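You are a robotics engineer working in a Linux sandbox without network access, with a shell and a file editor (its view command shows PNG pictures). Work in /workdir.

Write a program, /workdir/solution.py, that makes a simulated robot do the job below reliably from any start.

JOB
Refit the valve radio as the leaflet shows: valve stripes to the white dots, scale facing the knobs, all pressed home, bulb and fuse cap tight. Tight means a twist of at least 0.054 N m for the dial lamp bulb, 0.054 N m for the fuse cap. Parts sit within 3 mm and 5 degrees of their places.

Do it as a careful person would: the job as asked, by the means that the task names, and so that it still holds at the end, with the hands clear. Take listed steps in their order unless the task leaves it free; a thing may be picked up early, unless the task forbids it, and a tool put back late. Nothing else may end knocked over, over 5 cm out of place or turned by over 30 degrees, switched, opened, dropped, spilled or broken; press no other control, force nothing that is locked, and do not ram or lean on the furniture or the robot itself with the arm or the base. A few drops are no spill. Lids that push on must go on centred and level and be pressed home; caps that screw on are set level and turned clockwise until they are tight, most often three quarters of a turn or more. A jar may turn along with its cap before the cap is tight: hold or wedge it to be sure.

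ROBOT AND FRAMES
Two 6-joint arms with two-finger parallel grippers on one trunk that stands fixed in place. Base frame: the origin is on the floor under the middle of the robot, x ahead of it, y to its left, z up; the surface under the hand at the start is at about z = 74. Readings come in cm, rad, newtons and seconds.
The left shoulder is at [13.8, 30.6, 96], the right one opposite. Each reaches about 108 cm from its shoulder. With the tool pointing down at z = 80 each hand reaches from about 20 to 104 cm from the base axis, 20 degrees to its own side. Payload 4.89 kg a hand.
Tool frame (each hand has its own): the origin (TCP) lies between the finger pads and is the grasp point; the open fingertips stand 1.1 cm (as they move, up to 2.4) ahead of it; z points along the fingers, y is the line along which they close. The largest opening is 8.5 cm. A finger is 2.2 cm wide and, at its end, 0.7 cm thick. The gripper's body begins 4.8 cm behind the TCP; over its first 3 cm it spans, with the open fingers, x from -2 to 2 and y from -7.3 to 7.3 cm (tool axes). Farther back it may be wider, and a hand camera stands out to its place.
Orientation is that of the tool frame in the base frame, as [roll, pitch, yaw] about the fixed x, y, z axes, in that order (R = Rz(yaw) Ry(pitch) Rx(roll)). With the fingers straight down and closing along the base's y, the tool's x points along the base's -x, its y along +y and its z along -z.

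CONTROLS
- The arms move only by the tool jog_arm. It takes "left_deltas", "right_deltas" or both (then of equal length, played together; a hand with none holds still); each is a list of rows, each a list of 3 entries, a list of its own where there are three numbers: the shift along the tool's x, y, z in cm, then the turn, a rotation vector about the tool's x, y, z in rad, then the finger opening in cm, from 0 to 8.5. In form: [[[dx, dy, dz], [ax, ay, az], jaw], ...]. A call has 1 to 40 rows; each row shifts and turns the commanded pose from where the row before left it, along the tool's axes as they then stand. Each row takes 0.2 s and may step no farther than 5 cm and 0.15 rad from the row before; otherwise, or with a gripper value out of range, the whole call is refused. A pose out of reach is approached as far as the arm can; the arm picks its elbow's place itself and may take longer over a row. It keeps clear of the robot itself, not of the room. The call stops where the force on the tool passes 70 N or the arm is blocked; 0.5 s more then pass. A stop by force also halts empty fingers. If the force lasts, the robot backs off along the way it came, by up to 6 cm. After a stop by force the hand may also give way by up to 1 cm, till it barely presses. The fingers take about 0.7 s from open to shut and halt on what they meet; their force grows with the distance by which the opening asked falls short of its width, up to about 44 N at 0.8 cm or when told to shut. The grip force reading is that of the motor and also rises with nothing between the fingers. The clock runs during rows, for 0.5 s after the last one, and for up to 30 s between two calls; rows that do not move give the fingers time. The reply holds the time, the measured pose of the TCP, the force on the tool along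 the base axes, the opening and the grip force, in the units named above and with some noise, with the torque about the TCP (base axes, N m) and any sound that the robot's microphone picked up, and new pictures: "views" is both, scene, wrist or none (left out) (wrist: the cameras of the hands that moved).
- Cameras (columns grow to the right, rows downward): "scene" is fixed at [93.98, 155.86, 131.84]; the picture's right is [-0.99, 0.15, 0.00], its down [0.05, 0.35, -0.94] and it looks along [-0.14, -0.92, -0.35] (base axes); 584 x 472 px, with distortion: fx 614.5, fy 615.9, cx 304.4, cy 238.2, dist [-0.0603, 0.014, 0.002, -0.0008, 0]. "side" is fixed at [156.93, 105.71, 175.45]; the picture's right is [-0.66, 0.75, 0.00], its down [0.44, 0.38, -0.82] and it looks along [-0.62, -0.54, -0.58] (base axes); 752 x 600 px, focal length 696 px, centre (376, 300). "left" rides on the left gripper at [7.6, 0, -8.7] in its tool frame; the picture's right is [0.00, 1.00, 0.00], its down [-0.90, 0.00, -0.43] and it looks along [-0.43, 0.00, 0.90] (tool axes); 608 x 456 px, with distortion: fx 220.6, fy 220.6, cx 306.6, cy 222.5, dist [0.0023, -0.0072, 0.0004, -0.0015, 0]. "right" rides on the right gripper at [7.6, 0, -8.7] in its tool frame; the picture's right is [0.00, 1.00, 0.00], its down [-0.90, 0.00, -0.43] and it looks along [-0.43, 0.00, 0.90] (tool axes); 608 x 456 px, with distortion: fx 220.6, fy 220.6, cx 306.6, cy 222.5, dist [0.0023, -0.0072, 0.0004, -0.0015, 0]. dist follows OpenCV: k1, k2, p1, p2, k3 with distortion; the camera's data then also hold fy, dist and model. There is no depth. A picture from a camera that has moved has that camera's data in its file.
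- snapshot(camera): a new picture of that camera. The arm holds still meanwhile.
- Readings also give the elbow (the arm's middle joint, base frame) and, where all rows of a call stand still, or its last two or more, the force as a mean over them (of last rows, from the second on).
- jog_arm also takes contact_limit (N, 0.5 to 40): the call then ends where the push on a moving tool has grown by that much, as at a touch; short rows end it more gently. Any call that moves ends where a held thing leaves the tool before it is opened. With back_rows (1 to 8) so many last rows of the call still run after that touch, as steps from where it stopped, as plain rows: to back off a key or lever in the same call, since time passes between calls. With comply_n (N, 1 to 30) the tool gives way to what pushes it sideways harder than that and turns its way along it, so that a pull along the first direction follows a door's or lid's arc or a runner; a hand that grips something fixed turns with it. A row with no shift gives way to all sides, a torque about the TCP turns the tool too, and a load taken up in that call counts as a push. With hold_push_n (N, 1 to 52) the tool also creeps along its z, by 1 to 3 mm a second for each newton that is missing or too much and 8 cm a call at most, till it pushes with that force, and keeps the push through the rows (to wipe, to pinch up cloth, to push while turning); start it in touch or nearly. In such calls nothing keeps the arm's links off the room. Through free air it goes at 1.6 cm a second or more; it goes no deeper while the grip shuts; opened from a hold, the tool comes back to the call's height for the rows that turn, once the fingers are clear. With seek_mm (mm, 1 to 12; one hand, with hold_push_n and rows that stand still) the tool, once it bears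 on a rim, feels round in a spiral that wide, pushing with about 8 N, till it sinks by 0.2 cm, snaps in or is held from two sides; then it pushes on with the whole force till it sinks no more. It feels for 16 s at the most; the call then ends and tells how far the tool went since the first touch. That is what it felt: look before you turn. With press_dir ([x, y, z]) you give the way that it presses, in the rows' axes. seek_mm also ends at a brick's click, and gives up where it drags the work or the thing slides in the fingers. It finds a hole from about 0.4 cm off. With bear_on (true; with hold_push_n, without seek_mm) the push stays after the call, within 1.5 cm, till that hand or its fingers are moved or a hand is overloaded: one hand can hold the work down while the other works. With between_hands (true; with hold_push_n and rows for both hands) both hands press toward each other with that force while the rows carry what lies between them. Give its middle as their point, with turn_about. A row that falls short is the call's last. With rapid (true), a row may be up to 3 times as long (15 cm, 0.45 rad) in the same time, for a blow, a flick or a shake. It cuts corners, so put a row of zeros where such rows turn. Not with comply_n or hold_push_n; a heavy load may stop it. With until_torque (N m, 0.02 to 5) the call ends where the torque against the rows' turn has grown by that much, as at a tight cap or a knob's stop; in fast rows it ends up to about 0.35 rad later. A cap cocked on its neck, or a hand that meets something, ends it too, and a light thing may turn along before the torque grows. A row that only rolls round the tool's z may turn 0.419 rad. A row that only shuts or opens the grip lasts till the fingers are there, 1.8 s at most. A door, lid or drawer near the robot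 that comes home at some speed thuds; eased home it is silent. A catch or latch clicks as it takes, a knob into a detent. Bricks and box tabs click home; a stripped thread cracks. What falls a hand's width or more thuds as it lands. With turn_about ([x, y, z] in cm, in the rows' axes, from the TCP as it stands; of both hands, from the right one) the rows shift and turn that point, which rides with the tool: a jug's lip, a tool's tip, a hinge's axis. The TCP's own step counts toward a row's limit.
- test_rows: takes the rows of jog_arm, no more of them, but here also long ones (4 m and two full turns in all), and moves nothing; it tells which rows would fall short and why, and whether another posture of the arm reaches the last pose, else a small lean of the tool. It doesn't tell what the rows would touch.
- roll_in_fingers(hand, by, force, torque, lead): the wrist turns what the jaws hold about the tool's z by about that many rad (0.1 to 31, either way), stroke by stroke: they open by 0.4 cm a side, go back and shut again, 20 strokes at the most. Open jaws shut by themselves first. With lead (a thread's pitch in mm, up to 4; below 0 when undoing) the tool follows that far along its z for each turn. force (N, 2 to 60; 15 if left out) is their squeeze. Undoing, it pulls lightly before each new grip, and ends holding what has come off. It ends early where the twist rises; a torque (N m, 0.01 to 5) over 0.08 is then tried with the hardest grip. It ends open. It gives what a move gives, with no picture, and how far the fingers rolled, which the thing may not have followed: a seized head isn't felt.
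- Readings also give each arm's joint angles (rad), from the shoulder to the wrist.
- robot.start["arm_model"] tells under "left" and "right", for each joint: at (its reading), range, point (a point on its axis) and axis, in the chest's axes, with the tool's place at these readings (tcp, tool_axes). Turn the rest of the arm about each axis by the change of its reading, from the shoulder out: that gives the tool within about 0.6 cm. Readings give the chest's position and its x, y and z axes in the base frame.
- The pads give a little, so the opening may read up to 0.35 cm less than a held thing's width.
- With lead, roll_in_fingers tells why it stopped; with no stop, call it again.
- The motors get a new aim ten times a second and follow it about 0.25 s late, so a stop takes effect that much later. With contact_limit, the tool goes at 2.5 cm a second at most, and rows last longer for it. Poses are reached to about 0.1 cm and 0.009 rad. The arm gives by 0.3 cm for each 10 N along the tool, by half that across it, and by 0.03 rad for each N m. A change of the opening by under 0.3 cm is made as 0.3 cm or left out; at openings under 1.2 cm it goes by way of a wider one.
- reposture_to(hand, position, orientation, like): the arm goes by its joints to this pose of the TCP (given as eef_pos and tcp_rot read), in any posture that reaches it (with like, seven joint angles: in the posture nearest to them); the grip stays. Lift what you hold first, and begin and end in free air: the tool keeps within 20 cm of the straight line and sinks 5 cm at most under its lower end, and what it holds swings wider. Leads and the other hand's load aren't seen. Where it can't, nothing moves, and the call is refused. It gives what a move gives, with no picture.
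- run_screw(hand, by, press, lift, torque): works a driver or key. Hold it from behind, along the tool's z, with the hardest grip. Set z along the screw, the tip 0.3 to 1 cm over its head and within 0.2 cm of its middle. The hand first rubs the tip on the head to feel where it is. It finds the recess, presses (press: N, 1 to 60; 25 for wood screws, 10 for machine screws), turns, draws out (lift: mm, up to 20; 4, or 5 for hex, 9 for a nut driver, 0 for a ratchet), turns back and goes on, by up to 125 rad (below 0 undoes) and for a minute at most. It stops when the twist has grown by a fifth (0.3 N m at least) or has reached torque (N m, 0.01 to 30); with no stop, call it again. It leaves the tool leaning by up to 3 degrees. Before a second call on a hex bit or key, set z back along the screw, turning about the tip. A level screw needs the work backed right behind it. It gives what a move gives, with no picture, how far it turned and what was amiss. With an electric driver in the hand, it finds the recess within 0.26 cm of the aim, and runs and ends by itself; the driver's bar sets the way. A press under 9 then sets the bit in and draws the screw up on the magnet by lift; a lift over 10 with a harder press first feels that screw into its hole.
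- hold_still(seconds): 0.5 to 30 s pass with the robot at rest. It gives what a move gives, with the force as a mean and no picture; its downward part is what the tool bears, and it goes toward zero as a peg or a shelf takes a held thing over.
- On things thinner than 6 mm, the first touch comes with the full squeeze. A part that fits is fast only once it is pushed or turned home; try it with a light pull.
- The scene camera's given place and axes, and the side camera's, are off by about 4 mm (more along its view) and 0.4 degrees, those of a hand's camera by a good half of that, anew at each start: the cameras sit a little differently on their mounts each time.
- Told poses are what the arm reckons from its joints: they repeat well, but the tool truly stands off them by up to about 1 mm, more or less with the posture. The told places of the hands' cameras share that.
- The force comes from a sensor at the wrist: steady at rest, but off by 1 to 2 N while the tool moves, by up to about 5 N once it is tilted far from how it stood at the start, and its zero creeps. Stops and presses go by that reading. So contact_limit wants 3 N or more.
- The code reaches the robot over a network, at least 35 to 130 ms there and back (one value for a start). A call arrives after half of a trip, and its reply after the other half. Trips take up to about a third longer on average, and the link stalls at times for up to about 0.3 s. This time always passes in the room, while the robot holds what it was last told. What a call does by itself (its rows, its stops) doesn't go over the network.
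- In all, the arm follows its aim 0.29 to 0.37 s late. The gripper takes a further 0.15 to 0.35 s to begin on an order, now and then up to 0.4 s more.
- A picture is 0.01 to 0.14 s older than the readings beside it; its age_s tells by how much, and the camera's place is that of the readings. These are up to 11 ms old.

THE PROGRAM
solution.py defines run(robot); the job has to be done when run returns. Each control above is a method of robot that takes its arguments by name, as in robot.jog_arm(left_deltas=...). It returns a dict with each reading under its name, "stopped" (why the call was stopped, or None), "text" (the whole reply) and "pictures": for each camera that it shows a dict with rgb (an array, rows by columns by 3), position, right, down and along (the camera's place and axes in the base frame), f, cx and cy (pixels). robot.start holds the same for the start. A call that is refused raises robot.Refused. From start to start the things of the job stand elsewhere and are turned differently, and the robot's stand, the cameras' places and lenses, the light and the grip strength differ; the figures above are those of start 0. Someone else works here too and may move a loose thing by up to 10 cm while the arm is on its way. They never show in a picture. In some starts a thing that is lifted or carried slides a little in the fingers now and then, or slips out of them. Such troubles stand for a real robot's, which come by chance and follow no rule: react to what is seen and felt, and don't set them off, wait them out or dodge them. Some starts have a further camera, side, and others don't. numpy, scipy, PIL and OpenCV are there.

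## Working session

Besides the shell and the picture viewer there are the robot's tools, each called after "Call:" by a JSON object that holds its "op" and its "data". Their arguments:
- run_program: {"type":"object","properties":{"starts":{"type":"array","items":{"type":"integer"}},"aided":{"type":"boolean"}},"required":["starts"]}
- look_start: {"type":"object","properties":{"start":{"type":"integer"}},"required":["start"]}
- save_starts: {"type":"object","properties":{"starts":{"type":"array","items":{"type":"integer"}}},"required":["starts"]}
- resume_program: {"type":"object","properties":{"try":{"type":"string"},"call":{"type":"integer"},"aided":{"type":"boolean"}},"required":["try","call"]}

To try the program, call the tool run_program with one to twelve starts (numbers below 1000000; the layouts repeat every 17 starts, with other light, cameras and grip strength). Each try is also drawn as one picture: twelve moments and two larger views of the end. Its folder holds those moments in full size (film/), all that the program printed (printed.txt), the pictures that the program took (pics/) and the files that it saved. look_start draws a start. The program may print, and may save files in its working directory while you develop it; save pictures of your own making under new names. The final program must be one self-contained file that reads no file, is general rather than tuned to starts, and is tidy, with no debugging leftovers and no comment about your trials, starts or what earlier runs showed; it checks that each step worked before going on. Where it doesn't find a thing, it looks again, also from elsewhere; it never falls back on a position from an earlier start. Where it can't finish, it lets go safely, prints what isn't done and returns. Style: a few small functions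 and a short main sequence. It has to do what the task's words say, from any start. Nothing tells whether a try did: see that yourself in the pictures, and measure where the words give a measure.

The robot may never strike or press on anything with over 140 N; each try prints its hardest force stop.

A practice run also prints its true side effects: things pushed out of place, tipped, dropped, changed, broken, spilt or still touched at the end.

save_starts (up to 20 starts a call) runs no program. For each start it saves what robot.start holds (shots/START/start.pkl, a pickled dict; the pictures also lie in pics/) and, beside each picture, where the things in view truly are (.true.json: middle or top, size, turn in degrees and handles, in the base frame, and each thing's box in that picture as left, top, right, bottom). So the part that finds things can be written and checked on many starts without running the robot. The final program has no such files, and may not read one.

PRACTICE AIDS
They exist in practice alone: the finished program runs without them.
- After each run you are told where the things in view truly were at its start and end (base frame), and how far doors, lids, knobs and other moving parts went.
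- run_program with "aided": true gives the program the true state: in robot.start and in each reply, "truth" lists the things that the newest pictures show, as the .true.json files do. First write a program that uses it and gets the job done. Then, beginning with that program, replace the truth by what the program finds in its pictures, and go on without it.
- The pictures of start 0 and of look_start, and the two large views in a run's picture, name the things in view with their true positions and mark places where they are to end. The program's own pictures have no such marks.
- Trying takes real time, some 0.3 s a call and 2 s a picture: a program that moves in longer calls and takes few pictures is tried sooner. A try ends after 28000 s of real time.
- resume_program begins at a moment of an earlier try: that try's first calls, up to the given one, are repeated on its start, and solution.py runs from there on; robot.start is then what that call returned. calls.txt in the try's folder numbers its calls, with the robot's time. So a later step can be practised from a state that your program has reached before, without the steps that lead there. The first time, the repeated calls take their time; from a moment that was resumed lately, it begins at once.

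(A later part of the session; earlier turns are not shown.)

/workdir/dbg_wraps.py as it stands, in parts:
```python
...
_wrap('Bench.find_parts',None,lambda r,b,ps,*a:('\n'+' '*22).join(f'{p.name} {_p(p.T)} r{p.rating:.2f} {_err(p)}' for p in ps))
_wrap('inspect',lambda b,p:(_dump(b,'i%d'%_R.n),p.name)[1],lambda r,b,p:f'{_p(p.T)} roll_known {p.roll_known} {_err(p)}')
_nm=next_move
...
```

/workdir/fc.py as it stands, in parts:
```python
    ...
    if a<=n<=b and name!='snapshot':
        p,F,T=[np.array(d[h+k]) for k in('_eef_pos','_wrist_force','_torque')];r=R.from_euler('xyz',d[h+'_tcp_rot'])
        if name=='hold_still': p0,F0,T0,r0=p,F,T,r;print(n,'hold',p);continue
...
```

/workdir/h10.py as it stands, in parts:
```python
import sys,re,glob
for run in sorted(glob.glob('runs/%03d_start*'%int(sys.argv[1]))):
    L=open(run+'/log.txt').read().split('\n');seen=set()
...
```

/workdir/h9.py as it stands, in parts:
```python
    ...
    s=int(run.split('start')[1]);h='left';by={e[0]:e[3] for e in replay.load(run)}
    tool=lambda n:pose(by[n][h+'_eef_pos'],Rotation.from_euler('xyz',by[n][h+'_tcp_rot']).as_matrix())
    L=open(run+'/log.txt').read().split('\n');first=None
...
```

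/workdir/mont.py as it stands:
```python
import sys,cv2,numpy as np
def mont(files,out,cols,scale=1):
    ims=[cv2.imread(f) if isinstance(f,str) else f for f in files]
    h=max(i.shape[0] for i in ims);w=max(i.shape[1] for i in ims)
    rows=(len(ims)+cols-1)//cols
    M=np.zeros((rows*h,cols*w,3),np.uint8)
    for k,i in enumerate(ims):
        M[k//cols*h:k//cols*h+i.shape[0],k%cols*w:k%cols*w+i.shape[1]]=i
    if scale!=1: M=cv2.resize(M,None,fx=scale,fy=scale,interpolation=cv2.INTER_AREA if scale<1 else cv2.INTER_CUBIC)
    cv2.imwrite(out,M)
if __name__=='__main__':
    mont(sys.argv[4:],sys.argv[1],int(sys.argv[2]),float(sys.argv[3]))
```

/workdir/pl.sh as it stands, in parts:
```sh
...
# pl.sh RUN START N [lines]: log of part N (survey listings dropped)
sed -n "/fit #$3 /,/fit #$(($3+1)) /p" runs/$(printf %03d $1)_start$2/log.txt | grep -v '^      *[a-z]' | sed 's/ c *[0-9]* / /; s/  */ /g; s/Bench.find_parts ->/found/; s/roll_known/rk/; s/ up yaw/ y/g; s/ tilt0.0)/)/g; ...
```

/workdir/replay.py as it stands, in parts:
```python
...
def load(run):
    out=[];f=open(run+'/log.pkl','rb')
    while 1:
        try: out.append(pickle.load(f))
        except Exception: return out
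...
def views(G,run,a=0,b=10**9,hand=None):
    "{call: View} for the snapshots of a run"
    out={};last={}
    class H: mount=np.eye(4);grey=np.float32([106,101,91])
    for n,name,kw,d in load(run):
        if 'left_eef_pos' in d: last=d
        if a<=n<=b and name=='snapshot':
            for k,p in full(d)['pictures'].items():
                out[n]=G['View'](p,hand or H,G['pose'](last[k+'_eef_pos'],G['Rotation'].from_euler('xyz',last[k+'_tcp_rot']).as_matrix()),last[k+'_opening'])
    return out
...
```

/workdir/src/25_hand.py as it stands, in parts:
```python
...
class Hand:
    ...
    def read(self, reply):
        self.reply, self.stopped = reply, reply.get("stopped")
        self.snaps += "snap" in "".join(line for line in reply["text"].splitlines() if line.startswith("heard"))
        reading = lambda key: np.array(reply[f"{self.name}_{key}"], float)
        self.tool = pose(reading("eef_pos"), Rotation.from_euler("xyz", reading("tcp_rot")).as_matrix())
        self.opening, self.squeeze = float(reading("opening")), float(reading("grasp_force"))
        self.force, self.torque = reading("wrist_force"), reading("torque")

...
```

Call:
{"op": "run_program", "data": {"starts": [51,52,53,59,63,64,65,66], "aided": true}}

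```text
start 51: the program ran to its end; ended at 702 s after 349 calls; force stops 0; side effects: wireless valve is still touched; picture: runs/030_start51/film.png
truly, at the start (base frame, cm): radio chassis middle [76.9, 25.0, 78.8], turned -135.0 degrees; mains fuse middle [48.6, 8.9, 76.4], turned -129.0 degrees; tuning scale middle [48.6, 1.0, 81.2], turned 141.0 degrees; rectifier valve middle [106.0, 39.9, 75.5], turned -136.0 degrees; output valve middle [71.2, 51.6, 75.5], turned 35.0 degrees; detector valve middle [61.1, 39.4, 75.4], turned 161.0 degrees; amplifier valve middle [109.9, 31.9, 75.4], turned 77.0 degrees; mixer valve middle [83.6, 45.5, 75.4], turned -130.0 degrees; square coil can middle [104.1, 56.2, 75.5], turned 137.0 degrees; square coil can middle [73.4, 57.4, 75.5], turned 85.0 degrees; smoothing capacitor middle [95.5, 65.3, 75.5], turned 46.0 degrees; voltage plug middle [83.7, 65.4, 75.0], turned -153.0 degrees; telescopic aerial middle [106.3, 47.6, 80.1], turned -45.0 degrees; round screening can middle [64.7, 2.6, 79.5], turned -129.0 degrees; round screening can middle [60.8, -2.2, 79.5], turned -129.0 degrees; control knob middle [59.9, 6.3, 77.1], turned -129.0 degrees
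truly, at the end (base frame, cm): radio chassis middle [76.9, 25.0, 78.8], turned -135.0 degrees; tuning scale middle [48.6, 1.0, 81.2], turned 141.0 degrees; rectifier valve middle [106.0, 39.9, 75.5], turned -136.0 degrees; output valve middle [71.2, 51.6, 75.5], turned 35.0 degrees; detector valve middle [76.2, 25.8, 97.8], turned -45.0 degrees; amplifier valve middle [109.9, 31.9, 75.4], turned 77.0 degrees; mixer valve middle [83.6, 45.5, 75.4], turned -130.0 degrees; square coil can middle [104.1, 56.2, 75.5], turned 137.0 degrees; square coil can middle [73.4, 57.4, 75.5], turned 85.0 degrees; smoothing capacitor middle [95.5, 65.3, 75.5], turned 46.0 degrees; voltage plug middle [83.7, 65.4, 75.0], turned -153.0 degrees; telescopic aerial middle [106.3, 47.6, 80.1], turned -45.0 degrees; round screening can middle [64.7, 2.6, 79.5], turned -129.0 degrees; round screening can middle [60.8, -2.2, 79.5], turned -129.0 degrees; control knob middle [59.9, 6.3, 77.1], turned -129.0 degrees; control knob middle [56.5, 2.0, 77.1], turned -129.0 degrees
failed ['detector']
calls 349 time 701.5 cpu 68

start 52: the program ran to its end; ended at 649 s after 322 calls; force stops 0; side effects: wireless capacitor is still touched; picture: runs/030_start52/film.png
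truly, at the start (base frame, cm): radio chassis middle [73.4, 28.5, 78.8], turned -135.0 degrees; mains fuse middle [47.1, 11.7, 76.4], turned -151.0 degrees; tuning scale middle [44.2, 4.4, 81.2], turned 119.0 degrees; rectifier valve middle [108.3, 49.3, 75.5], turned 77.0 degrees; output valve middle [74.0, 51.8, 75.5], turned -99.0 degrees; detector valve middle [74.3, 62.4, 77.6], turned 167.0 degrees; amplifier valve middle [101.1, 38.0, 75.4], turned -45.0 degrees; mixer valve middle [104.4, 45.6, 77.6], turned -106.0 degrees; square coil can middle [102.1, 58.7, 75.5], turned 131.0 degrees; square coil can middle [57.2, 33.0, 75.5], turned -163.0 degrees; smoothing capacitor middle [70.7, 58.4, 75.5], turned -106.0 degrees; voltage plug middle [67.5, 48.6, 75.0], turned 126.0 degrees; telescopic aerial middle [102.7, 51.1, 80.1], turned -45.0 degrees; round screening can middle [59.7, -0.1, 79.5], turned -151.0 degrees; round screening can middle [54.3, -3.1, 79.5], turned -151.0 degrees; control knob middle [56.6, 5.0, 77.1], turned -151.0 degrees
truly, at the end (base frame, cm): radio chassis middle [73.4, 28.5, 78.8], turned -135.0 degrees; tuning scale middle [44.2, 4.4, 81.2], turned 119.0 degrees; rectifier valve middle [108.3, 49.3, 75.5], turned 77.0 degrees; output valve middle [74.0, 51.8, 75.5], turned -99.0 degrees; detector valve middle [74.3, 62.4, 77.6], turned 167.0 degrees; amplifier valve middle [101.1, 38.0, 75.4], turned -45.0 degrees; mixer valve middle [104.4, 45.6, 77.6], turned -106.0 degrees; square coil can middle [102.1, 58.7, 75.5], turned 131.0 degrees; square coil can middle [57.2, 33.0, 75.5], turned -163.0 degrees; smoothing capacitor middle [81.5, 27.7, 97.6], turned 116.0 degrees; voltage plug middle [67.5, 48.6, 75.0], turned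 126.0 degrees; telescopic aerial middle [102.7, 51.1, 80.1], turned -45.0 degrees; round screening can middle [59.7, -0.1, 79.5], turned -151.0 degrees; round screening can middle [54.3, -3.1, 79.5], turned -151.0 degrees; control knob middle [56.6, 5.0, 77.1], turned -151.0 degrees; control knob middle [51.8, 2.3, 77.1], turned -151.0 degrees
failed ['capacitor']
calls 322 time 649.5 cpu 67

start 53: the program ran to its end; ended at 611 s after 305 calls; force stops 0; side effects: wireless coil is still touched; picture: runs/030_start53/film.png
truly, at the start (base frame, cm): radio chassis middle [73.4, 28.5, 78.8], turned -135.0 degrees; mains fuse middle [40.5, 15.7, 76.4], turned -140.0 degrees; tuning scale middle [38.9, 7.9, 81.2], turned 130.0 degrees; rectifier valve middle [98.3, 46.7, 79.6], turned -45.0 degrees; output valve middle [68.8, 56.1, 75.5], turned -23.0 degrees; detector valve middle [72.5, 50.3, 75.4], turned 98.0 degrees; amplifier valve middle [88.8, 71.7, 75.4], turned -156.0 degrees; mixer valve middle [95.2, 36.7, 75.4], turned 144.0 degrees; square coil can middle [92.1, 61.7, 78.5], turned -45.0 degrees; square coil can middle [77.9, 67.6, 75.5], turned 109.0 degrees; smoothing capacitor middle [108.1, 46.1, 75.5], turned -3.0 degrees; voltage plug middle [69.7, 44.3, 75.0], turned -61.0 degrees; telescopic aerial middle [102.7, 51.1, 80.1], turned -45.0 degrees; round screening can middle [55.0, 6.3, 79.5], turned -140.0 degrees; round screening can middle [50.2, 2.3, 79.5], turned -140.0 degrees; control knob middle [51.0, 10.8, 77.1], turned -140.0 degrees
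truly, at the end (base frame, cm): radio chassis middle [73.4, 28.5, 78.8], turned -135.0 degrees; tuning scale middle [38.9, 7.9, 81.2], turned 130.0 degrees; rectifier valve middle [98.3, 46.7, 79.6], turned -45.0 degrees; output valve middle [68.8, 56.1, 75.5], turned -23.0 degrees; detector valve middle [72.5, 50.3, 75.4], turned 98.0 degrees; amplifier valve middle [88.8, 71.7, 75.4], turned -156.0 degrees; mixer valve middle [95.2, 36.7, 75.4], turned 144.0 degrees; square coil can middle [75.2, 23.0, 99.2], turned -135.0 degrees; square coil can middle [77.9, 67.6, 75.5], turned 109.0 degrees; smoothing capacitor middle [108.1, 46.1, 75.5], turned -3.0 degrees; voltage plug middle [69.7, 44.3, 75.0], turned -61.0 degrees; telescopic aerial middle [102.7, 51.1, 80.1], turned -45.0 degrees; round screening can middle [55.0, 6.3, 79.5], turned -140.0 degrees; round screening can middle [50.2, 2.3, 79.5], turned -140.0 degrees; control knob middle [51.0, 10.8, 77.1], turned -140.0 degrees; control knob middle [46.8, 7.3, 77.1], turned -140.0 degrees
failed ['coil can']
calls 305 time 611.2 cpu 57

start 59: the program ran to its end; ended at 595 s after 333 calls; force stops 0; side effects: wireless selector is still touched; picture: runs/030_start59/film.png
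truly, at the start (base frame, cm): radio chassis middle [73.4, 28.5, 78.8], turned -135.0 degrees; mains fuse middle [45.3, 11.6, 76.4], turned -149.0 degrees; tuning scale middle [42.6, 4.1, 81.2], turned 121.0 degrees; rectifier valve middle [74.5, 64.1, 75.5], turned -138.0 degrees; output valve middle [67.7, 47.7, 75.5], turned 72.0 degrees; detector valve middle [88.5, 47.6, 78.7], turned -45.0 degrees; amplifier valve middle [108.1, 44.9, 75.4], turned 64.0 degrees; mixer valve middle [102.3, 58.0, 75.4], turned 49.0 degrees; square coil can middle [73.0, 53.7, 75.5], turned -170.0 degrees; square coil can middle [97.4, 32.3, 75.5], turned 55.0 degrees; smoothing capacitor middle [101.4, 36.6, 75.5], turned -18.0 degrees; voltage plug middle [66.1, 53.0, 75.0], turned 109.0 degrees; telescopic aerial middle [102.7, 51.2, 80.1], turned -45.0 degrees; round screening can middle [58.3, 0.3, 79.5], turned -149.0 degrees; round screening can middle [53.0, -3.0, 79.5], turned -149.0 degrees; control knob middle [55.0, 5.3, 77.1], turned -149.0 degrees
truly, at the end (base frame, cm): radio chassis middle [73.4, 28.5, 78.8], turned -135.0 degrees; tuning scale middle [42.6, 4.1, 81.2], turned 121.0 degrees; rectifier valve middle [74.5, 64.1, 75.5], turned -138.0 degrees; output valve middle [68.0, 47.6, 75.5], turned -18.0 degrees; detector valve middle [88.5, 47.6, 78.7], turned -45.0 degrees; amplifier valve middle [108.1, 44.9, 75.4], turned 64.0 degrees; mixer valve middle [102.3, 58.0, 75.4], turned 49.0 degrees; square coil can middle [73.0, 53.7, 75.5], turned -170.0 degrees; square coil can middle [97.4, 32.3, 75.5], turned 55.0 degrees; smoothing capacitor middle [101.4, 36.6, 75.5], turned -18.0 degrees; voltage plug middle [72.9, 39.4, 97.9], turned 135.0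 degrees; telescopic aerial middle [102.7, 51.2, 80.1], turned -45.0 degrees; round screening can middle [58.3, 0.3, 79.5], turned -149.0 degrees; round screening can middle [53.0, -3.0, 79.5], turned -149.0 degrees; control knob middle [55.0, 5.3, 77.1], turned -149.0 degrees; control knob middle [50.4, 2.4, 77.1], turned -149.0 degrees
failed ['plug']
calls 333 time 595.4 cpu 67

start 63: the program ran to its end; ended at 768 s after 387 calls; force stops 0; side effects: wireless valve is still touched; picture: runs/030_start63/film.png
truly, at the start (base frame, cm): radio chassis middle [73.4, 28.5, 78.8], turned -135.0 degrees; mains fuse middle [41.6, 16.6, 76.4], turned -132.0 degrees; tuning scale middle [41.2, 8.7, 81.2], turned 138.0 degrees; rectifier valve middle [102.2, 40.1, 75.5], turned -172.0 degrees; output valve middle [107.4, 53.1, 75.5], turned -45.0 degrees; detector valve middle [82.9, 52.8, 78.7], turned 164.0 degrees; amplifier valve middle [97.2, 34.7, 75.4], turned 26.0 degrees; mixer valve middle [72.3, 57.0, 75.4], turned -141.0 degrees; square coil can middle [73.3, 49.0, 75.5], turned 46.0 degrees; square coil can middle [76.7, 66.0, 75.5], turned -137.0 degrees; smoothing capacitor middle [87.7, 57.3, 78.6], turned -45.0 degrees; voltage plug middle [92.3, 61.6, 76.8], turned -72.0 degrees; telescopic aerial middle [102.7, 51.1, 80.1], turned -45.0 degrees; round screening can middle [57.4, 9.6, 79.5], turned -132.0 degrees; round screening can middle [53.2, 4.9, 79.5], turned -132.0 degrees; control knob middle [52.7, 13.4, 77.1], turned -132.0 degrees
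truly, at the end (base frame, cm): radio chassis middle [73.4, 28.5, 78.8], turned -135.0 degrees; mains fuse middle [41.6, 16.6, 76.4], turned -132.0 degrees; tuning scale middle [41.2, 8.7, 81.2], turned 138.0 degrees; rectifier valve middle [81.9, 38.4, 98.7], turned -45.0 degrees; output valve middle [107.4, 53.1, 75.5], turned -45.0 degrees; detector valve middle [82.9, 52.8, 78.7], turned 164.0 degrees; amplifier valve middle [97.2, 34.7, 75.4], turned 26.0 degrees; mixer valve middle [72.3, 57.0, 75.4], turned -141.0 degrees; square coil can middle [73.3, 49.0, 75.5], turned 46.0 degrees; square coil can middle [76.7, 66.0, 75.5], turned -137.0 degrees; smoothing capacitor middle [87.7, 57.3, 78.6], turned -45.0 degrees; voltage plug middle [92.3, 61.6, 76.8], turned -72.0 degrees; telescopic aerial middle [102.7, 51.1, 80.1], turned -45.0 degrees; round screening can middle [57.4, 9.6, 79.5], turned -132.0 degrees; round screening can middle [53.2, 4.9, 79.5], turned -132.0 degrees; control knob middle [52.7, 13.4, 77.1], turned -132.0 degrees
rectifier: the fingers met something on their way down
failed ['rectifier']
calls 387 time 768.3 cpu 75

start 64: the program ran to its end; ended at 602 s after 328 calls; force stops 0; side effects: wireless capacitor is still touched; picture: runs/030_start64/film.png
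truly, at the start (base frame, cm): radio chassis middle [73.4, 28.5, 78.8], turned -135.0 degrees; mains fuse middle [47.5, 6.8, 76.4], turned -127.0 degrees; tuning scale middle [47.7, -1.2, 81.2], turned 143.0 degrees; rectifier valve middle [98.3, 46.7, 79.6], turned -45.0 degrees; output valve middle [78.0, 66.8, 75.5], turned 35.0 degrees; detector valve middle [106.5, 47.3, 75.4], turned -57.0 degrees; amplifier valve middle [101.8, 39.2, 75.4], turned -70.0 degrees; mixer valve middle [111.8, 48.8, 75.4], turned -44.0 degrees; square coil can middle [101.9, 59.6, 75.5], turned -40.0 degrees; square coil can middle [72.1, 57.0, 75.5], turned -45.0 degrees; smoothing capacitor middle [67.0, 46.3, 75.5], turned 30.0 degrees; voltage plug middle [70.0, 52.8, 75.0], turned 160.0 degrees; telescopic aerial middle [102.7, 51.1, 80.1], turned -45.0 degrees; round screening can middle [63.7, 0.9, 79.5], turned -127.0 degrees; round screening can middle [60.0, -4.1, 79.5], turned -127.0 degrees; control knob middle [58.8, 4.4, 77.1], turned -127.0 degrees
truly, at the end (base frame, cm): radio chassis middle [73.4, 28.5, 78.8], turned -135.0 degrees; tuning scale middle [47.7, -1.2, 81.2], turned 143.0 degrees; rectifier valve middle [98.3, 46.7, 79.6], turned -45.0 degrees; output valve middle [78.0, 66.8, 75.5], turned 35.0 degrees; detector valve middle [106.5, 47.3, 75.4], turned -57.0 degrees; amplifier valve middle [101.8, 39.2, 75.4], turned -70.0 degrees; mixer valve middle [111.8, 48.8, 75.4], turned -44.0 degrees; square coil can middle [101.9, 59.6, 75.5], turned -40.0 degrees; square coil can middle [72.1, 57.0, 75.5], turned -45.0 degrees; smoothing capacitor middle [80.4, 28.2, 99.4], turned 135.0 degrees; voltage plug middle [70.0, 52.8, 75.0], turned 160.0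 degrees; telescopic aerial middle [102.7, 51.1, 80.1], turned -45.0 degrees; round screening can middle [63.7, 0.9, 79.5], turned -127.0 degrees; round screening can middle [60.0, -4.1, 79.5], turned -127.0 degrees; control knob middle [58.8, 4.4, 77.1], turned -127.0 degrees; control knob middle [55.5, 0.0, 77.1], turned -127.0 degrees
failed ['capacitor']
calls 328 time 602.3 cpu 58

start 65: the program ran to its end; ended at 591 s after 354 calls; force stops 0; side effects: none; picture: runs/030_start65/film.png
truly, at the start (base frame, cm): radio chassis middle [73.4, 28.5, 78.8], turned -135.0 degrees; mains fuse middle [40.4, 15.7, 76.4], turned -135.0 degrees; tuning scale middle [39.6, 7.7, 81.2], turned 135.0 degrees; rectifier valve middle [100.6, 39.8, 75.5], turned 33.0 degrees; output valve middle [102.0, 58.0, 75.5], turned 136.0 degrees; detector valve middle [74.2, 54.3, 75.4], turned -174.0 degrees; amplifier valve middle [81.5, 48.5, 75.4], turned 54.0 degrees; mixer valve middle [106.5, 45.7, 75.4], turned 111.0 degrees; square coil can middle [66.1, 52.4, 75.5], turned -64.0 degrees; square coil can middle [72.0, 47.1, 75.5], turned -134.0 degrees; smoothing capacitor middle [63.6, 46.6, 75.5], turned 84.0 degrees; voltage plug middle [96.0, 31.5, 75.0], turned 179.0 degrees; telescopic aerial middle [102.7, 51.1, 80.1], turned -45.0 degrees; round screening can middle [55.7, 7.8, 79.5], turned -135.0 degrees; round screening can middle [51.4, 3.3, 79.5], turned -135.0 degrees; control knob middle [51.3, 11.8, 77.1], turned -135.0 degrees
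truly, at the end (base frame, cm): radio chassis middle [73.4, 28.5, 78.8], turned -135.0 degrees; tuning scale middle [39.6, 7.7, 81.2], turned 135.0 degrees; rectifier valve middle [100.6, 39.8, 75.5], turned 33.0 degrees; output valve middle [102.0, 58.0, 75.5], turned 136.0 degrees; detector valve middle [74.2, 54.3, 75.4], turned -174.0 degrees; amplifier valve middle [81.5, 48.5, 75.4], turned 54.0 degrees; mixer valve middle [106.5, 45.7, 75.4], turned 111.0 degrees; square coil can middle [66.1, 52.4, 75.5], turned -64.0 degrees; square coil can middle [72.0, 47.1, 75.5], turned -134.0 degrees; smoothing capacitor middle [63.6, 46.6, 75.5], turned 84.0 degrees; voltage plug middle [96.0, 31.5, 75.0], turned 179.0 degrees; telescopic aerial middle [102.7, 51.1, 80.1], turned -45.0 degrees; round screening can middle [55.7, 7.8, 79.5], turned -135.0 degrees; round screening can middle [51.4, 3.3, 79.5], turned -135.0 degrees; control knob middle [51.3, 11.8, 77.1], turned -135.0 degrees; control knob middle [47.5, 7.9, 77.1], turned -135.0 degrees
output: the fingers can't get at it
output: the fingers can't get at it
output: the fingers can't get at it
output: the fingers can't get at it
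output: the fingers can't get at it
output: the fingers can't get at it
output: the fingers can't get at it
output: the fingers can't get at it
output: the fingers can't get at it
output: the fingers can't get at it
output: the fingers can't get at it
output: the fingers can't get at it
output: the fingers can't get at it
output: the fingers can't get at it
output: the fingers can't get at it
output: the fingers can't get at it
failed ['output']
calls 354 time 590.8 cpu 198

start 66: the program ran to its end; ended at 250 s after 130 calls; force stops 0; side effects: wireless coil is still touched; picture: runs/030_start66/film.png
truly, at the start (base frame, cm): radio chassis middle [76.9, 24.9, 78.8], turned -135.0 degrees; mains fuse middle [50.1, 12.9, 76.4], turned -138.0 degrees; tuning scale middle [48.9, 5.0, 81.2], turned 132.0 degrees; rectifier valve middle [105.0, 26.5, 75.5], turned 155.0 degrees; output valve middle [70.8, 41.4, 75.5], turned -174.0 degrees; detector valve middle [73.9, 47.5, 75.4], turned -143.0 degrees; amplifier valve middle [95.1, 38.8, 78.7], turned -46.0 degrees; mixer valve middle [94.3, 48.6, 78.7], turned -46.0 degrees; square coil can middle [96.0, 62.9, 75.5], turned 126.0 degrees; square coil can middle [72.4, 56.8, 75.5], turned -7.0 degrees; smoothing capacitor middle [111.3, 40.5, 75.5], turned 41.0 degrees; voltage plug middle [63.9, 33.3, 75.0], turned 173.0 degrees; telescopic aerial middle [104.1, 47.6, 80.1], turned -46.0 degrees; round screening can middle [65.0, 4.1, 79.5], turned -138.0 degrees; round screening can middle [60.4, 0.0, 79.5], turned -138.0 degrees; control knob middle [60.9, 8.4, 77.1], turned -138.0 degrees
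truly, at the end (base frame, cm): radio chassis middle [76.9, 24.9, 78.8], turned -135.0 degrees; mains fuse middle [50.1, 12.9, 76.4], turned -138.0 degrees; tuning scale middle [48.9, 5.0, 81.2], turned 132.0 degrees; rectifier valve middle [105.0, 26.5, 75.5], turned 155.0 degrees; output valve middle [70.8, 41.4, 75.5], turned -174.0 degrees; detector valve middle [73.9, 47.5, 75.4], turned -143.0 degrees; amplifier valve middle [95.1, 38.8, 78.7], turned -46.0 degrees; mixer valve middle [94.3, 48.6, 78.7], turned -46.0 degrees; square coil can middle [74.3, 14.9, 98.0], turned 135.0 degrees; square coil can middle [72.4, 56.8, 75.5], turned -7.0 degrees; smoothing capacitor middle [111.3, 40.5, 75.5], turned 41.0 degrees; voltage plug middle [63.9, 33.3, 75.0], turned 173.0 degrees; telescopic aerial middle [104.1, 47.6, 80.1], turned -46.0 degrees; round screening can middle [65.0, 4.1, 79.5], turned -138.0 degrees; round screening can middle [60.4, 0.0, 79.5], turned -138.0 degrees; control knob middle [60.9, 8.4, 77.1], turned -138.0 degrees
failed ['coil can']
calls 130 time 249.7 cpu 63
```

```bash
cd /workdir; for s in 51 52 53 59 63 64 66; do echo == $s $(grep "next_move" runs/030_start$s/log.txt | tail -1 | grep -o "tilt[0-9]* z[0-9.]*" | head -1) $(grep "measure_load ->" runs/030_start$s/log.txt | tail -2| grep -o "err.*" | tr '\n' ' '); grep "first seek\|centre\|RES\|snapped\|Error" runs/030_start$s/log.txt | cut -c18-190| sed 's/  */ /g; s/np.float64//g' ; done
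```

```text
== 51 tilt0 z6.0 err[-0.07 -0.03 0.04] tyaw-45.0 ttilt1 err[ 0.05 -0.05 -0.18] tyaw-45.0 ttilt6
 first seek H 0.50 left joints allow a turn about the tool's z of: [2.793, -3.142] | the left tool went since the first touch: [-0.08, -0.04, -0.62] | stopped in row 3 (left
 centre (75.89 25.88 77.35 up yaw-138 tilt0.0) goal (75.95 25.96 77.35 up yaw-135 tilt0.0)
 RES (0.12, 0, 0) plain 0.46 (0.03 -0.01) 4s twist 0.61 (0.03 -0.01) 2s seek 0.47 (0.05 -0.02) 11s
 RES (0, 0.2, 0) plain 0.48 (0.00 0.02) 4s twist 0.76 (0.02 0.04) 2s seek 0.47 (0.02 0.00) 11s
 RES (-0.2, 0, 0.1) plain 1.25 (-0.23 0.02) 4s twist 0.85 (0.00 0.03) 7s seek 0.87 (0.09 0.06) 18s
 RES (0, 0, 0.2) plain 1.17 (0.12 -0.02) 4s twist 0.84 (0.12 0.04) 8s seek 1.12 (0.03 0.02) 18s
 RES (0.1, -0.1, -0.15) plain 1.13 (0.07 0.02) 4s twist 0.82 (0.09 0.00) 4s seek 0.49 (0.30 0.03) 16s
 RES (0.3, 0, 0) plain 1.15 (0.38 0.01) 4s twist 1.18 (0.31 0.02) 9s seek 0.47 (0.00 -0.00) 5s
 RES (0, -0.3, 0.1) plain 1.08 (0.04 -0.11) 4s twist 1.19 (0.12 -0.29) 9s seek 0.65 (0.04 -0.04) 18s
 RES (-0.45, 0, 0) seek 0.46 (-0.00 0.02) 6s
 RES (0, 0, -0.35) plain 1.11 (0.02 0.08) 4s twist 1.10 (0.22 0.02) 9s seek 1.08 (0.08 0.09) 18s
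 RES (0.7, 0, 0) seek 0.62 (-0.02 0.02) 18s
== 52 tilt40 z6.7 err[-0.11 0.02 0.03] tyaw144.0 ttilt0 err[ 0.02 -0.06 -0.81] tyaw116.0 ttilt1
 first seek H 1.04 left joints allow a turn about the tool's z of: [2.269, -3.665] | the left tool went since the first touch: [-0.12, -0.22, -0.27]
 first seek H 1.09 left joints allow a turn about the tool's z of: [2.618, -3.491] | the left tool went since the first touch: [0.05, -0.08, -0.01]
 first seek H 0.28 left joints allow a turn about the tool's z of: [2.094, -3.84] | the left tool went since the first touch: [-0.02, 0.11, -0.55] | stopped in row 3 (left h
 centre (80.45 28.09 77.35 up yaw-145 tilt0.0) goal (80.36 28.18 77.35 up yaw-135 tilt0.0)
 RES (0.12, 0, 0) plain 0.39 (0.18 0.02) 4s twist 0.45 (0.14 0.01) 2s seek 0.13 (-0.04 0.04) 18s
 RES (0, 0.2, 0) plain 0.98 (0.13 0.21) 3s twist 0.37 (0.01 0.04) 2s seek 0.20 (0.05 0.01) 3s
 RES (-0.2, 0, 0.1) plain 0.80 (-0.12 0.03) 4s twist 0.84 (-0.11 -0.02) 2s seek 0.73 (0.16 -0.04) 18s
 RES (0, 0, 0.2) plain 0.82 (0.04 0.02) 3s twist 0.83 (0.07 0.06) 2s seek 0.81 (0.07 0.12) 18s
 RES (0.1, -0.1, -0.15) plain 0.71 (0.11 -0.04) 3s twist 0.71 (0.13 -0.09) 2s seek 0.48 (0.42 -0.06) 18s
 RES (0.3, 0, 0) plain 0.60 (0.38 -0.00) 4s twist 0.61 (0.33 0.00) 2s seek 0.25 (-0.27 -0.08) 18s
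 RES (0, -0.3, 0.1) plain 0.54 (0.06 -0.28) 4s twist 0.54 (0.06 -0.32) 2s seek 0.18 (-0.33 0.07) 18s
 RES (-0.45, 0, 0) seek -0.22 (0.02 -0.03) 6s
 RES (0, 0, -0.35) plain 0.46 (0.10 0.04) 3s twist 0.47 (0.06 0.02) 2s seek 0.49 (0.06 -0.00) 18s
 RES (0.7, 0, 0) seek 0.49 (0.75 0.66) 18s
== 53 tilt0 z4.4 err[-0.11 0.01 0. ] tyaw-135.0 ttilt0 err[ 0. 0. -0.11] tyaw-135.0 ttilt1
 first seek H 0.45 left joints allow a turn about the tool's z of: [2.269, -3.665] | the left tool went since the first touch: [0.1, -0.08, -0.55] | stopped in row 3 (left h
 centre (75.13 23.11 77.35 up yaw135 tilt0.0) goal (75.17 23.03 77.35 up yaw135 tilt0.0)
 RES (0.12, 0, 0) plain 0.45 (0.00 0.02) 4s twist 0.67 (-0.00 0.01) 2s seek 0.42 (0.01 -0.01) 10s
 RES (0, 0.2, 0) plain 1.30 (0.06 0.28) 4s twist 0.66 (0.01 0.02) 2s seek 0.46 (-0.01 0.01) 3s
 RES (-0.2, 0, 0.1) plain 1.28 (-0.19 -0.03) 4s twist 1.00 (0.00 0.01) 9s seek 0.55 (0.03 0.01) 16s
 RES (0, 0, 0.2) plain 1.26 (0.06 -0.03) 4s twist 0.88 (0.05 0.01) 8s seek 1.23 (0.07 0.02) 18s
 RES (0.1, -0.1, -0.15) plain 1.24 (0.15 -0.06) 4s twist 0.82 (0.09 -0.02) 6s seek 1.11 (0.10 -0.02) 18s
 RES (0.3, 0, 0) plain 0.39 (0.09 -0.02) 4s twist 1.20 (0.33 -0.04) 9s seek 0.42 (0.08 0.00) 5s
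 RES (0, -0.3, 0.1) plain 1.20 (-0.00 -0.26) 4s twist 1.21 (0.01 -0.27) 9s seek 0.85 (0.02 -0.03) 18s
 RES (-0.45, 0, 0) seek 0.40 (0.03 0.01) 6s
 RES (0, 0, -0.35) plain 1.19 (0.01 0.01) 4s twist 1.21 (0.01 0.06) 10s seek 1.21 (0.01 0.07) 18s
 RES (0.7, 0, 0) seek 0.38 (-0.01 -0.01) 12s
== 59 tilt50 z3.9 err[-0.01 -0.02 -0.03] tyaw134.0 ttilt0 err[ 0.13 -0.03 -0.01] tyaw135.0 ttilt2
 first seek H 0.53 left joints allow a turn about the tool's z of: [1.92, -4.189] | the left tool went since the first touch: [-0.17, 0.02, -0.66] | stopped in row 3 (left h
 centre (73.00 39.44 77.35 up yaw44 tilt0.0) goal (73.12 39.47 77.35 up yaw44 tilt0.0)
 RES (0.12, 0, 0) plain 0.46 (0.00 0.02) 3s twist 0.74 (0.00 0.00) 3s seek 0.44 (-0.00 0.02) 4s
 RES (0, 0.2, 0) plain 1.26 (0.02 0.24) 4s twist 0.88 (0.03 0.02) 8s seek 0.46 (0.04 -0.02) 4s
 RES (-0.2, 0, 0.1) plain 1.27 (-0.22 -0.03) 4s twist 0.82 (0.04 0.03) 7s seek 0.41 (-0.00 -0.00) 10s
 RES (0, 0, 0.2) plain 1.16 (0.00 0.02) 3s twist 0.62 (0.00 0.03) 8s seek 1.04 (0.02 0.08) 16s
 RES (0.1, -0.1, -0.15) plain 1.12 (0.02 -0.03) 3s twist 0.67 (0.01 0.01) 6s seek 1.06 (0.05 -0.03) 9s
 RES (0.3, 0, 0) plain 1.25 (0.33 0.00) 3s twist 1.25 (0.32 0.05) 10s seek 0.43 (0.05 0.00) 5s
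 RES (0, -0.3, 0.1) plain 1.26 (0.06 -0.29) 3s twist 1.27 (-0.07 -0.26) 9s seek 1.10 (-0.06 -0.03) 10s
 RES (-0.45, 0, 0) seek 0.37 (-0.01 0.00) 7s
 RES (0, 0, -0.35) plain 1.21 (0.01 -0.03) 3s twist 1.28 (-0.07 0.06) 11s seek 1.25 (-0.21 -0.27) 18s
 RES (0.7, 0, 0) seek 0.42 (-0.02 0.02) 17s
== 63 tilt0 z6.0 err[-0.03 0.16 0.02] tyaw-43.0 ttilt0 err[-0.07 0.16 -0.15] tyaw-45.0 ttilt3
 first seek H 0.50 left joints allow a turn about the tool's z of: [2.094, -3.84] | the left tool went since the first touch: [-0.09, 0.01, -0.65] | stopped in row 3 (left h
 centre (81.64 38.66 77.35 up yaw-136 tilt0.0) goal (81.73 38.55 77.35 up yaw-135 tilt0.0)
 RES (0.12, 0, 0) plain 0.46 (-0.00 -0.00) 4s twist 0.78 (0.02 -0.00) 2s seek 0.44 (0.01 -0.01) 11s
 RES (0, 0.2, 0) plain 1.24 (0.09 0.24) 4s twist 0.73 (-0.00 0.03) 2s seek 0.50 (0.01 0.01) 5s
 RES (-0.2, 0, 0.1) plain 1.23 (-0.20 0.03) 4s twist 0.83 (-0.04 0.02) 7s seek 1.08 (-0.16 0.02) 9s
 RES (0, 0, 0.2) plain 1.19 (0.00 -0.04) 4s twist 0.92 (-0.11 0.03) 9s seek 1.18 (0.02 -0.01) 18s
 RES (0.1, -0.1, -0.15) plain 1.17 (0.06 -0.07) 4s twist 0.69 (-0.04 -0.01) 6s seek 1.03 (-0.07 0.04) 11s
 RES (0.3, 0, 0) plain 1.15 (0.31 0.01) 4s twist 1.15 (0.33 0.10) 10s seek 0.41 (-0.02 0.04) 8s
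 RES (0, -0.3, 0.1) plain 1.14 (0.01 -0.28) 4s twist 0.71 (-0.00 0.01) 9s seek 1.00 (0.09 -0.04) 12s
 RES (-0.45, 0, 0) seek 0.34 (0.11 -0.02) 11s
 RES (0, 0, -0.35) plain 1.14 (-0.09 -0.02) 4s twist 1.11 (0.09 0.15) 10s seek 1.12 (0.07 0.10) 18s
 RES (0.7, 0, 0) seek 0.42 (0.01 0.03) 11s
== 64 tilt0 z4.4 err[-0.01 0. 0.01] tyaw137.0 ttilt0 err[ 0.15 -0.04 -0.18] tyaw135.0 ttilt1
 first seek H 0.50 left joints allow a turn about the tool's z of: [2.967, -2.967] | the left tool went since the first touch: [-0.04, -0.02, -0.64] | stopped in row 3 (left
 centre (80.36 28.20 77.35 up yaw-137 tilt0.0) goal (80.43 28.20 77.35 up yaw-135 tilt0.0)
 RES (0.12, 0, 0) plain 0.46 (0.03 -0.00) 4s twist 0.64 (0.05 -0.02) 2s seek 0.46 (0.02 -0.02) 8s
 RES (0, 0.2, 0) plain 0.49 (0.01 0.01) 4s twist 0.76 (0.08 -0.02) 5s seek 0.47 (0.08 -0.01) 4s
 RES (-0.2, 0, 0.1) plain 1.09 (-0.01 -0.02) 4s twist 0.89 (-0.01 -0.01) 8s seek 1.07 (-0.14 -0.02) 8s
 RES (0, 0, 0.2) plain 1.16 (-0.07 0.04) 4s twist 0.89 (-0.02 -0.00) 8s seek 1.08 (-0.08 0.04) 18s
 RES (0.1, -0.1, -0.15) plain 1.17 (0.11 -0.06) 4s twist 0.80 (0.03 -0.00) 7s seek 1.09 (-0.10 -0.00) 6s
 RES (0.3, 0, 0) plain 1.14 (0.31 0.02) 4s twist 1.14 (0.31 -0.01) 9s seek 0.33 (-0.03 -0.01) 5s
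 RES (0, -0.3, 0.1) plain 1.13 (0.00 -0.29) 4s twist 1.13 (0.02 -0.29) 9s seek 1.00 (-0.00 -0.00) 12s
 RES (-0.45, 0, 0) seek 0.34 (0.06 0.03) 6s
 RES (0, 0, -0.35) plain 1.09 (-0.04 -0.01) 4s twist 1.09 (0.04 0.05) 10s seek 1.08 (0.07 -0.04) 18s
 RES (0.7, 0, 0) seek 0.28 (0.03 -0.04) 11s
== 66 tilt40 z4.9 err[-0.03 0.02 -0.03] tyaw153.0 ttilt90 err[ 0.02 0.07 -0.07] tyaw134.0 ttilt1
 first seek H 0.41 left joints allow a turn about the tool's z of: [2.443, -3.665] | the left tool went since the first touch: [-0.14, 0.01, -0.53] | stopped in row 3 (left 
 centre (74.19 14.96 77.35 up yaw45 tilt0.0) goal (74.18 14.98 77.35 up yaw44 tilt0.0)
 snapped
```

```bash
cd /workdir; grep -h "first touch" runs/030_start*/log.txt | sed 's/.*first touch: //; s/\[[^]]*\]//g' | cut -c1-220 | sort | uniq -c; grep -h " tw " runs/030_start{51,59,64}/log.txt | cut -c20-140 | sed 's/  */ /g' | head -42; python - <<'EOF'
import replay
for n,name,kw,d in replay.load('runs/030_start51'):
    if 'seek_mm' in kw: print([k for k in d if not k.startswith(('left_','right_'))]);print(d['text'][-420:]);break
EOF
```

```text
      2 
     22  
      7  | stopped in row 3 (left hand): it sank and bears again, or is held from two sides; the commanded pose is now the measured one
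     38  | stopped in row 3 (left hand): it sank and bears again, or is held from two sides; the commanded pose is now the measured one 
 tw 0.20 H 1.22 None [ 0.2 -0.6 7.8] [ 0.2 -0.03 0.01]
 tw -0.40 H 0.85 stopped in row 12 (left hand): the torqu [-0.1 -0.6 1.5] [ 0.13 -0.01 0.02]
 tw 0.20 H 1.21 None [ 0.4 -3.5 9.4] [ 0.01 -0.08 -0.01]
 tw -0.40 H 0.84 None [ 1.6 -0.6 4.6] [ 0.13 -0.23 0.02]
 tw 0.20 H 0.82 stopped in row 6 (left hand): the torque [ 0.1 -1. 0.8] [ 0.18 -0.1 0.02]
 tw 0.20 H 1.17 None [-3.2 -1.9 9.9] [-0.08 0.1 -0.01]
 tw -0.40 H 1.19 None [0.5 0.6 9. ] [ 0.02 -0.13 0.02]
 tw 0.20 H 1.18 None [-0.7 0.1 10.2] [ 0.03 -0.01 0. ]
 tw 0.20 H 1.17 None [-2.8 -1.2 8.4] [-0.11 0.11 -0.01]
 tw -0.40 H 1.17 None [ 1.7 -0.1 6.4] [ 0.06 -0.19 0.02]
 tw 0.20 H 1.19 None [ 0.2 -1.6 9.6] [ 0.02 -0.07 0. ]
 tw 0.20 H 1.11 None [ 0.2 -0.1 9.3] [ 0.06 -0.17 -0.03]
 tw -0.40 H 1.09 None [0.7 1.9 9.1] [ 0.18 -0.12 0.06]
 tw 0.20 H 1.10 None [ 1.6 -0.4 9.1] [ 0.06 -0.28 -0.03]
 tw 0.20 H 0.74 stopped in row 4 (left hand): the torque [-0.5 3.1 0.5] [-0.14 -0.11 -0.06]
 tw 0.20 H 1.28 None [-1.2 1.2 9. ] [-0.36 -0.31 -0.1 ]
 tw -0.40 H 1.00 stopped in row 10 (left hand): the torqu [-3.2 0.4 2. ] [-0.16 -0.08 0.08]
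 tw 0.20 H 0.88 stopped in row 5 (left hand): the torque [-2. 2. 2.9] [-0.14 -0.11 -0.11]
 tw 0.20 H 1.17 stopped in row 6 (left hand): the torque [-1.9 2.5 0.2] [-0.24 -0.19 -0.13]
 tw -0.40 H 0.82 stopped in row 11 (left hand): the torqu [-3. 0.2 1.4] [-0.21 -0.17 0.13]
 tw 0.20 H 1.23 stopped in row 5 (left hand): the torque [-4.1 3.9 1.8] [-0.25 -0.08 -0.22]
 tw -0.40 H 0.85 stopped in row 12 (left hand): the torqu [-3.5 0.9 1. ] [-0.08 -0.17 0.26]
 tw 0.20 H 0.62 stopped in row 4 (left hand): the torque [-2.5 1.2 1. ] [-0.11 -0.14 0.05]
 tw 0.20 H 0.95 stopped in row 6 (left hand): the torque [-0.5 2.4 1.4] [-0.22 -0.17 -0.11]
 tw -0.40 H 0.67 stopped in row 5 (left hand): the torque [-2.3 0.3 0.9] [-0.19 -0.2 0.14]
 tw 0.20 H 1.26 None [-0.1 3.5 9.2] [-0.27 -0.29 -0.12]
 tw -0.40 H 1.26 None [-2.6 2.1 8.2] [-0.13 -0.17 0.09]
 tw 0.20 H 1.25 None [0.1 2.4 7.4] [-0.19 -0.28 0.01]
 tw 0.20 H 1.29 None [-1.3 4. 6.6] [-0.33 -0.29 -0.24]
 tw -0.40 H 1.27 stopped in row 8 (left hand): the torque [-2.1 1.9 0.9] [-0.19 -0.16 -0.01]
 tw 0.20 H 1.27 None [-2.4 5.2 5.9] [-0.27 -0.31 -0.15]
 tw 0.20 H 1.14 None [-2.2 1.2 8.1] [-0.2 -0.16 0.07]
 tw -0.40 H 1.26 None [-2.8 -1.3 9.2] [-0.13 0. 0.1 ]
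 tw 0.20 H 1.28 None [-3.5 3.4 11. ] [-0.07 0.03 0.04]
 tw 0.20 H 0.87 stopped in row 3 (left hand): the torque [ 0.6 -0.1 1.7] [ 0.04 0.08 -0.05]
 tw -0.40 H 0.76 stopped in row 4 (left hand): the torque [ 1.5 -0.6 0.7] [ 0.05 -0.03 0.03]
 tw 0.20 H 1.23 None [-0.4 -0.5 9.9] [0.01 0.01 0.01]
 tw -0.40 H 0.91 stopped in row 12 (left hand): the torqu [-1.7 -0.2 1.8] [0.08 0.05 0. ]
 tw 0.20 H 0.89 stopped in row 4 (left hand): the torque [ 0.9 -0.2 1.4] [ 0.07 -0.02 -0.03]
 tw 0.20 H 1.19 None [-1.3 -0.1 8.4] [ 0.04 0.13 -0.03]
 tw -0.40 H 0.93 None [-1.5 0.9 3.9] [ 0.12 0.1 -0.03]
 tw 0.20 H 0.89 stopped in row 3 (left hand): the torque [ 1.2 -0.5 1.4] [ 0.08 -0.04 -0.04]
['stopped', 'text', 'time', "left joints allow a turn about the tool's z of", 'the left tool went since the first touch', 'chest position', 'chest axes', 'stopped in row 3 (left hand)', 'truth', 'pictures']
0, 2.007, 1.26, 1.573, -0.881]
right_elbow: [-11.69, -19.09, 127.08]
left joints allow a turn about the tool's z of: [2.793, -3.142]
the left tool went since the first touch: [-0.08, -0.04, -0.62]
chest position: [-0.0, 0.0, 95.99]
chest axes: [[1.0, 0.0, 0.0], [0.0, 1.0, 0.0], [0.0, 0.0, 1.0]]
stopped in row 3 (left hand): it sank and bears again, or is held from two sides; the commanded pose is now the measured one
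```

```bash
cd /workdir
grep -h '!!' runs/029_start*/log.txt | sed 's/.*!! //' | cut -c1-70 | sort | uniq -c | sort -rn; grep -B2 -A1 "slipped out\|thud" runs/029_start*/log.txt | cut -c10-170 | sed 's/  */ /g' | head -60
```

```text
    104 set_in it did not go in
      9 pick the fingers met something on their way down
      8 inspect it does not show clearly
      5 press_home it does not sit home
      5 pick the fingers did not close on it
      4 pick it is no longer where it was
      2 screw_tight it did not get tight
      1 set_in it slipped out of the fingers
      1 pick it slipped out of the fingers
start48/log.txt- 700 1098s c 95 next_move -> 12 options; tilt60 z4.8 x2.1 w2.64 sl0.2 c6.8 goal(83.16 52.78 75.10 up yaw105 tilt0.0) seat=False
start48/log.txt- 700 1098s c 95 pick tilt60 z4.8 x2.1 w2.64 sl0.2 c6.8 goal(83.16 52.78 75.10 up yaw105 tilt0.0)
start48/log.txt: 710 1118s c 95 !! pick it slipped out of the fingers
start48/log.txt- 710 1118s c 95 recover 

start48/log.txt-1550 2119s c133 ease_down -> height 0.89 lever [-0.51 0.77] at [68.24 51.01 78.37]
start48/log.txt-1559 2128s c133 ease_down -> height 1.16 lever [-1.11 0.56] at [68.33 50.91 78.64]
start48/log.txt:1559 2128s c133 !! set_in it slipped out of the fingers
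start48/log.txt-1559 2128s c133 GAVE UP output 
```

```bash
cd /workdir; cat > h11.py <<'EOF'
from rp import *
import re
for run in sorted(glob.glob('runs/%03d_start*'%int(sys.argv[1]))):
    L=open(run+'/log.txt').read().split('\n');by=None
    for j,l in enumerate(L):
        if 'fit #' in l: name=l.split('fit #')[1].strip()
        if 'inspect -> ' in l: ins=l
        if '!! pick the fingers' in l:
            by=by or {e[0]:e for e in replay.load(run)};n=int(l.split()[0]);h='right' if int(run.split('start')[1])%17 in(5,9) else 'left'
            d,d0=by[n][3],by[n-1][3];kw=by[n][2]
            if 'met' in l:
                rows=kw[h+'_deltas'];tot=np.linalg.norm(np.sum([r[0] for r in rows],0));went=np.linalg.norm(np.subtract(d[h+'_eef_pos'],d0[h+'_eef_pos']))
                R=Rotation.from_euler('xyz',d[h+'_tcp_rot']).as_matrix()
                x='left %.2f F %s Ftool %s tooltilt %.0f lean %.0f %s'%(tot-went,np.subtract(d[h+'_wrist_force'],d0[h+'_wrist_force']),np.subtract(d[h+'_wrist_force'],d0[h+'_wrist_force'])@R,np.degrees(np.arccos(-R[2,2])),np.degrees(np.arcsin(R[2,1])),d['stopped'][28:60])
            else: x='opening %.2f'%d0[h+'_opening']
            print(run[-2:],n,name,L[j-1].split('pick ')[-1].split(' goal')[0],re.sub(' +',' ',ins.split('-> ')[1].replace('roll_known','')),x)
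EOF
python h11.py 29; python h11.py 30
```

```text
35 733 4 capacitor tilt50 z4.9 x1.5 w3.06 sl0.4 c3.0 (71.67 61.85 75.53 ax-106 el0) True err[0. 0.06 0.03] tyaw-106.0 ttilt90 left 0.55 F [-0.8  0.3  0.8] Ftool [ 0.77 -0.34 -0.81] tooltilt 48 lean 30 ): the force on the tool changed
36 850 10 amplifier tilt30 z7.2 x1.4 w2.64 sl0.7 c4.1 (90.68 68.63 75.49 ax123 el-2) False err[-0.11 -0.02 -0.02] tyaw-156.0 ttilt92 left 0.28 F [-1.1  2.8  0.5] Ftool [-0.94 -0.58 -2.84] tooltilt 62 lean 1 ): the force on the tool changed
38 1188 7 output tilt130 z3.1 x2.1 w2.94 sl0.7 c7.1 (85.58 76.71 75.47 ax-45 el0) False err[ 0.06 -0.18 -0.03] tyaw45.0 ttilt90 left 1.15 F [-1.8  0.9  1. ] Ftool [ 0.75 -0.39 -2.08] tooltilt 42 lean 13 ): the force on the tool changed
38 1201 7 output tilt130 z3.1 x2.1 w2.94 sl0.7 c7.1 (85.57 76.72 75.47 ax-45 el0) False err[ 0.05 -0.17 -0.03] tyaw45.0 ttilt90 left 0.60 F [-0.9  0.5  0.5] Ftool [ 0.42 -0.24 -1.04] tooltilt 40 lean 5 ): the force on the tool changed
38 1214 7 output tilt130 z3.1 x2.1 w2.94 sl0.7 c7.7 (85.57 76.73 75.47 ax-45 el0) False err[ 0.05 -0.17 -0.03] tyaw45.0 ttilt90 left 1.43 F [-1.5  0.8  0.5] Ftool [ 0.85 -0.33 -1.52] tooltilt 43 lean 18 ): the force on the tool changed
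38 1715 13 fuse tilt0 z4.3 x0.0 w0.58 sl0.7 c2.1 (42.69 15.06 74.80 up yaw-131 tilt0.0) True err[-1.01 0.56 -1.39] tyaw-131.0 ttilt0 opening 0.00
43 163 2 coil can tilt60 z4.5 x1.7 w2.96 sl0.7 c0.9 (93.89 -10.09 75.48 ax-136 el0) True err[-0.04 -0.13 -0.02] tyaw-35.0 ttilt90 left 0.59 F [-1.  -0.4  1.2] Ftool [ 0.26  0.4  -1.54] tooltilt 30 lean -0 d): the force on the tool change
43 176 2 coil can tilt60 z4.5 x1.7 w2.96 sl0.7 c0.9 (93.91 -10.10 75.48 ax-136 el0) True err[-0.02 -0.14 -0.02] tyaw-35.0 ttilt90 left 0.55 F [-0.4  0.1  0.1] Ftool [ 0.14  0.35 -0.2 ] tooltilt 30 lean 0 d): the force on the tool change
43 189 2 coil can tilt60 z4.5 x1.7 w2.96 sl0.7 c0.9 (93.90 -10.10 75.48 ax-136 el0) True err[-0.03 -0.15 -0.02] tyaw-35.0 ttilt90 left 0.63 F [0.5 0.1 0.5] Ftool [-0.62 -0.28 -0.22] tooltilt 30 lean -0 d): the force on the tool change
43 556 6 detector tilt30 z5.7 x1.0 w2.64 sl0.7 c3.5 (60.46 -55.91 75.53 ax-173 el-2) False err[-0.06 -0.13 0.02] tyaw-94.0 ttilt92 opening 1.40
43 574 6 detector tilt30 z5.7 x1.0 w2.64 sl0.7 c3.5 (60.45 -55.93 75.53 ax-173 el-2) False err[-0.07 -0.14 0.02] tyaw-94.0 ttilt92 opening 1.44
43 592 6 detector tilt30 z5.7 x1.0 w2.64 sl0.7 c3.5 (60.44 -55.91 75.53 ax-173 el-2) False err[-0.08 -0.12 0.02] tyaw-94.0 ttilt92 opening 1.44
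45 1488 10 amplifier tilt130 z3.1 x2.1 w2.64 sl0.7 c7.6 (89.71 72.68 75.49 ax-41 el-2) False err[ 0.04 -0.02 -0.02] tyaw47.0 ttilt93 left 0.51 F [-0.2 -0.3  1.3] Ftool [ 0.83  0.4  -0.98] tooltilt 38 lean 2 ): the force on the tool changed
47 1169 13 fuse tilt0 z4.3 x0.0 w0.58 sl0.7 c2.1 (47.62 6.67 74.80 up yaw-128 tilt0.0) True err[ 1.12 -0.73 -0.09] tyaw-127.0 ttilt89 opening 0.00
63 99 8 rectifier tilt30 z5.8 x0.8 w2.98 sl0.7 c1.2 (52.12 42.59 75.53 ax9 el1) False err[ 0.21 -0.12 0.07] tyaw99.0 ttilt90 left 0.23 F [ 0.3 -0.7  0.8] Ftool [ 0.73 -0.52 -0.64] tooltilt 60 lean 14 ): the force on the tool changed
```

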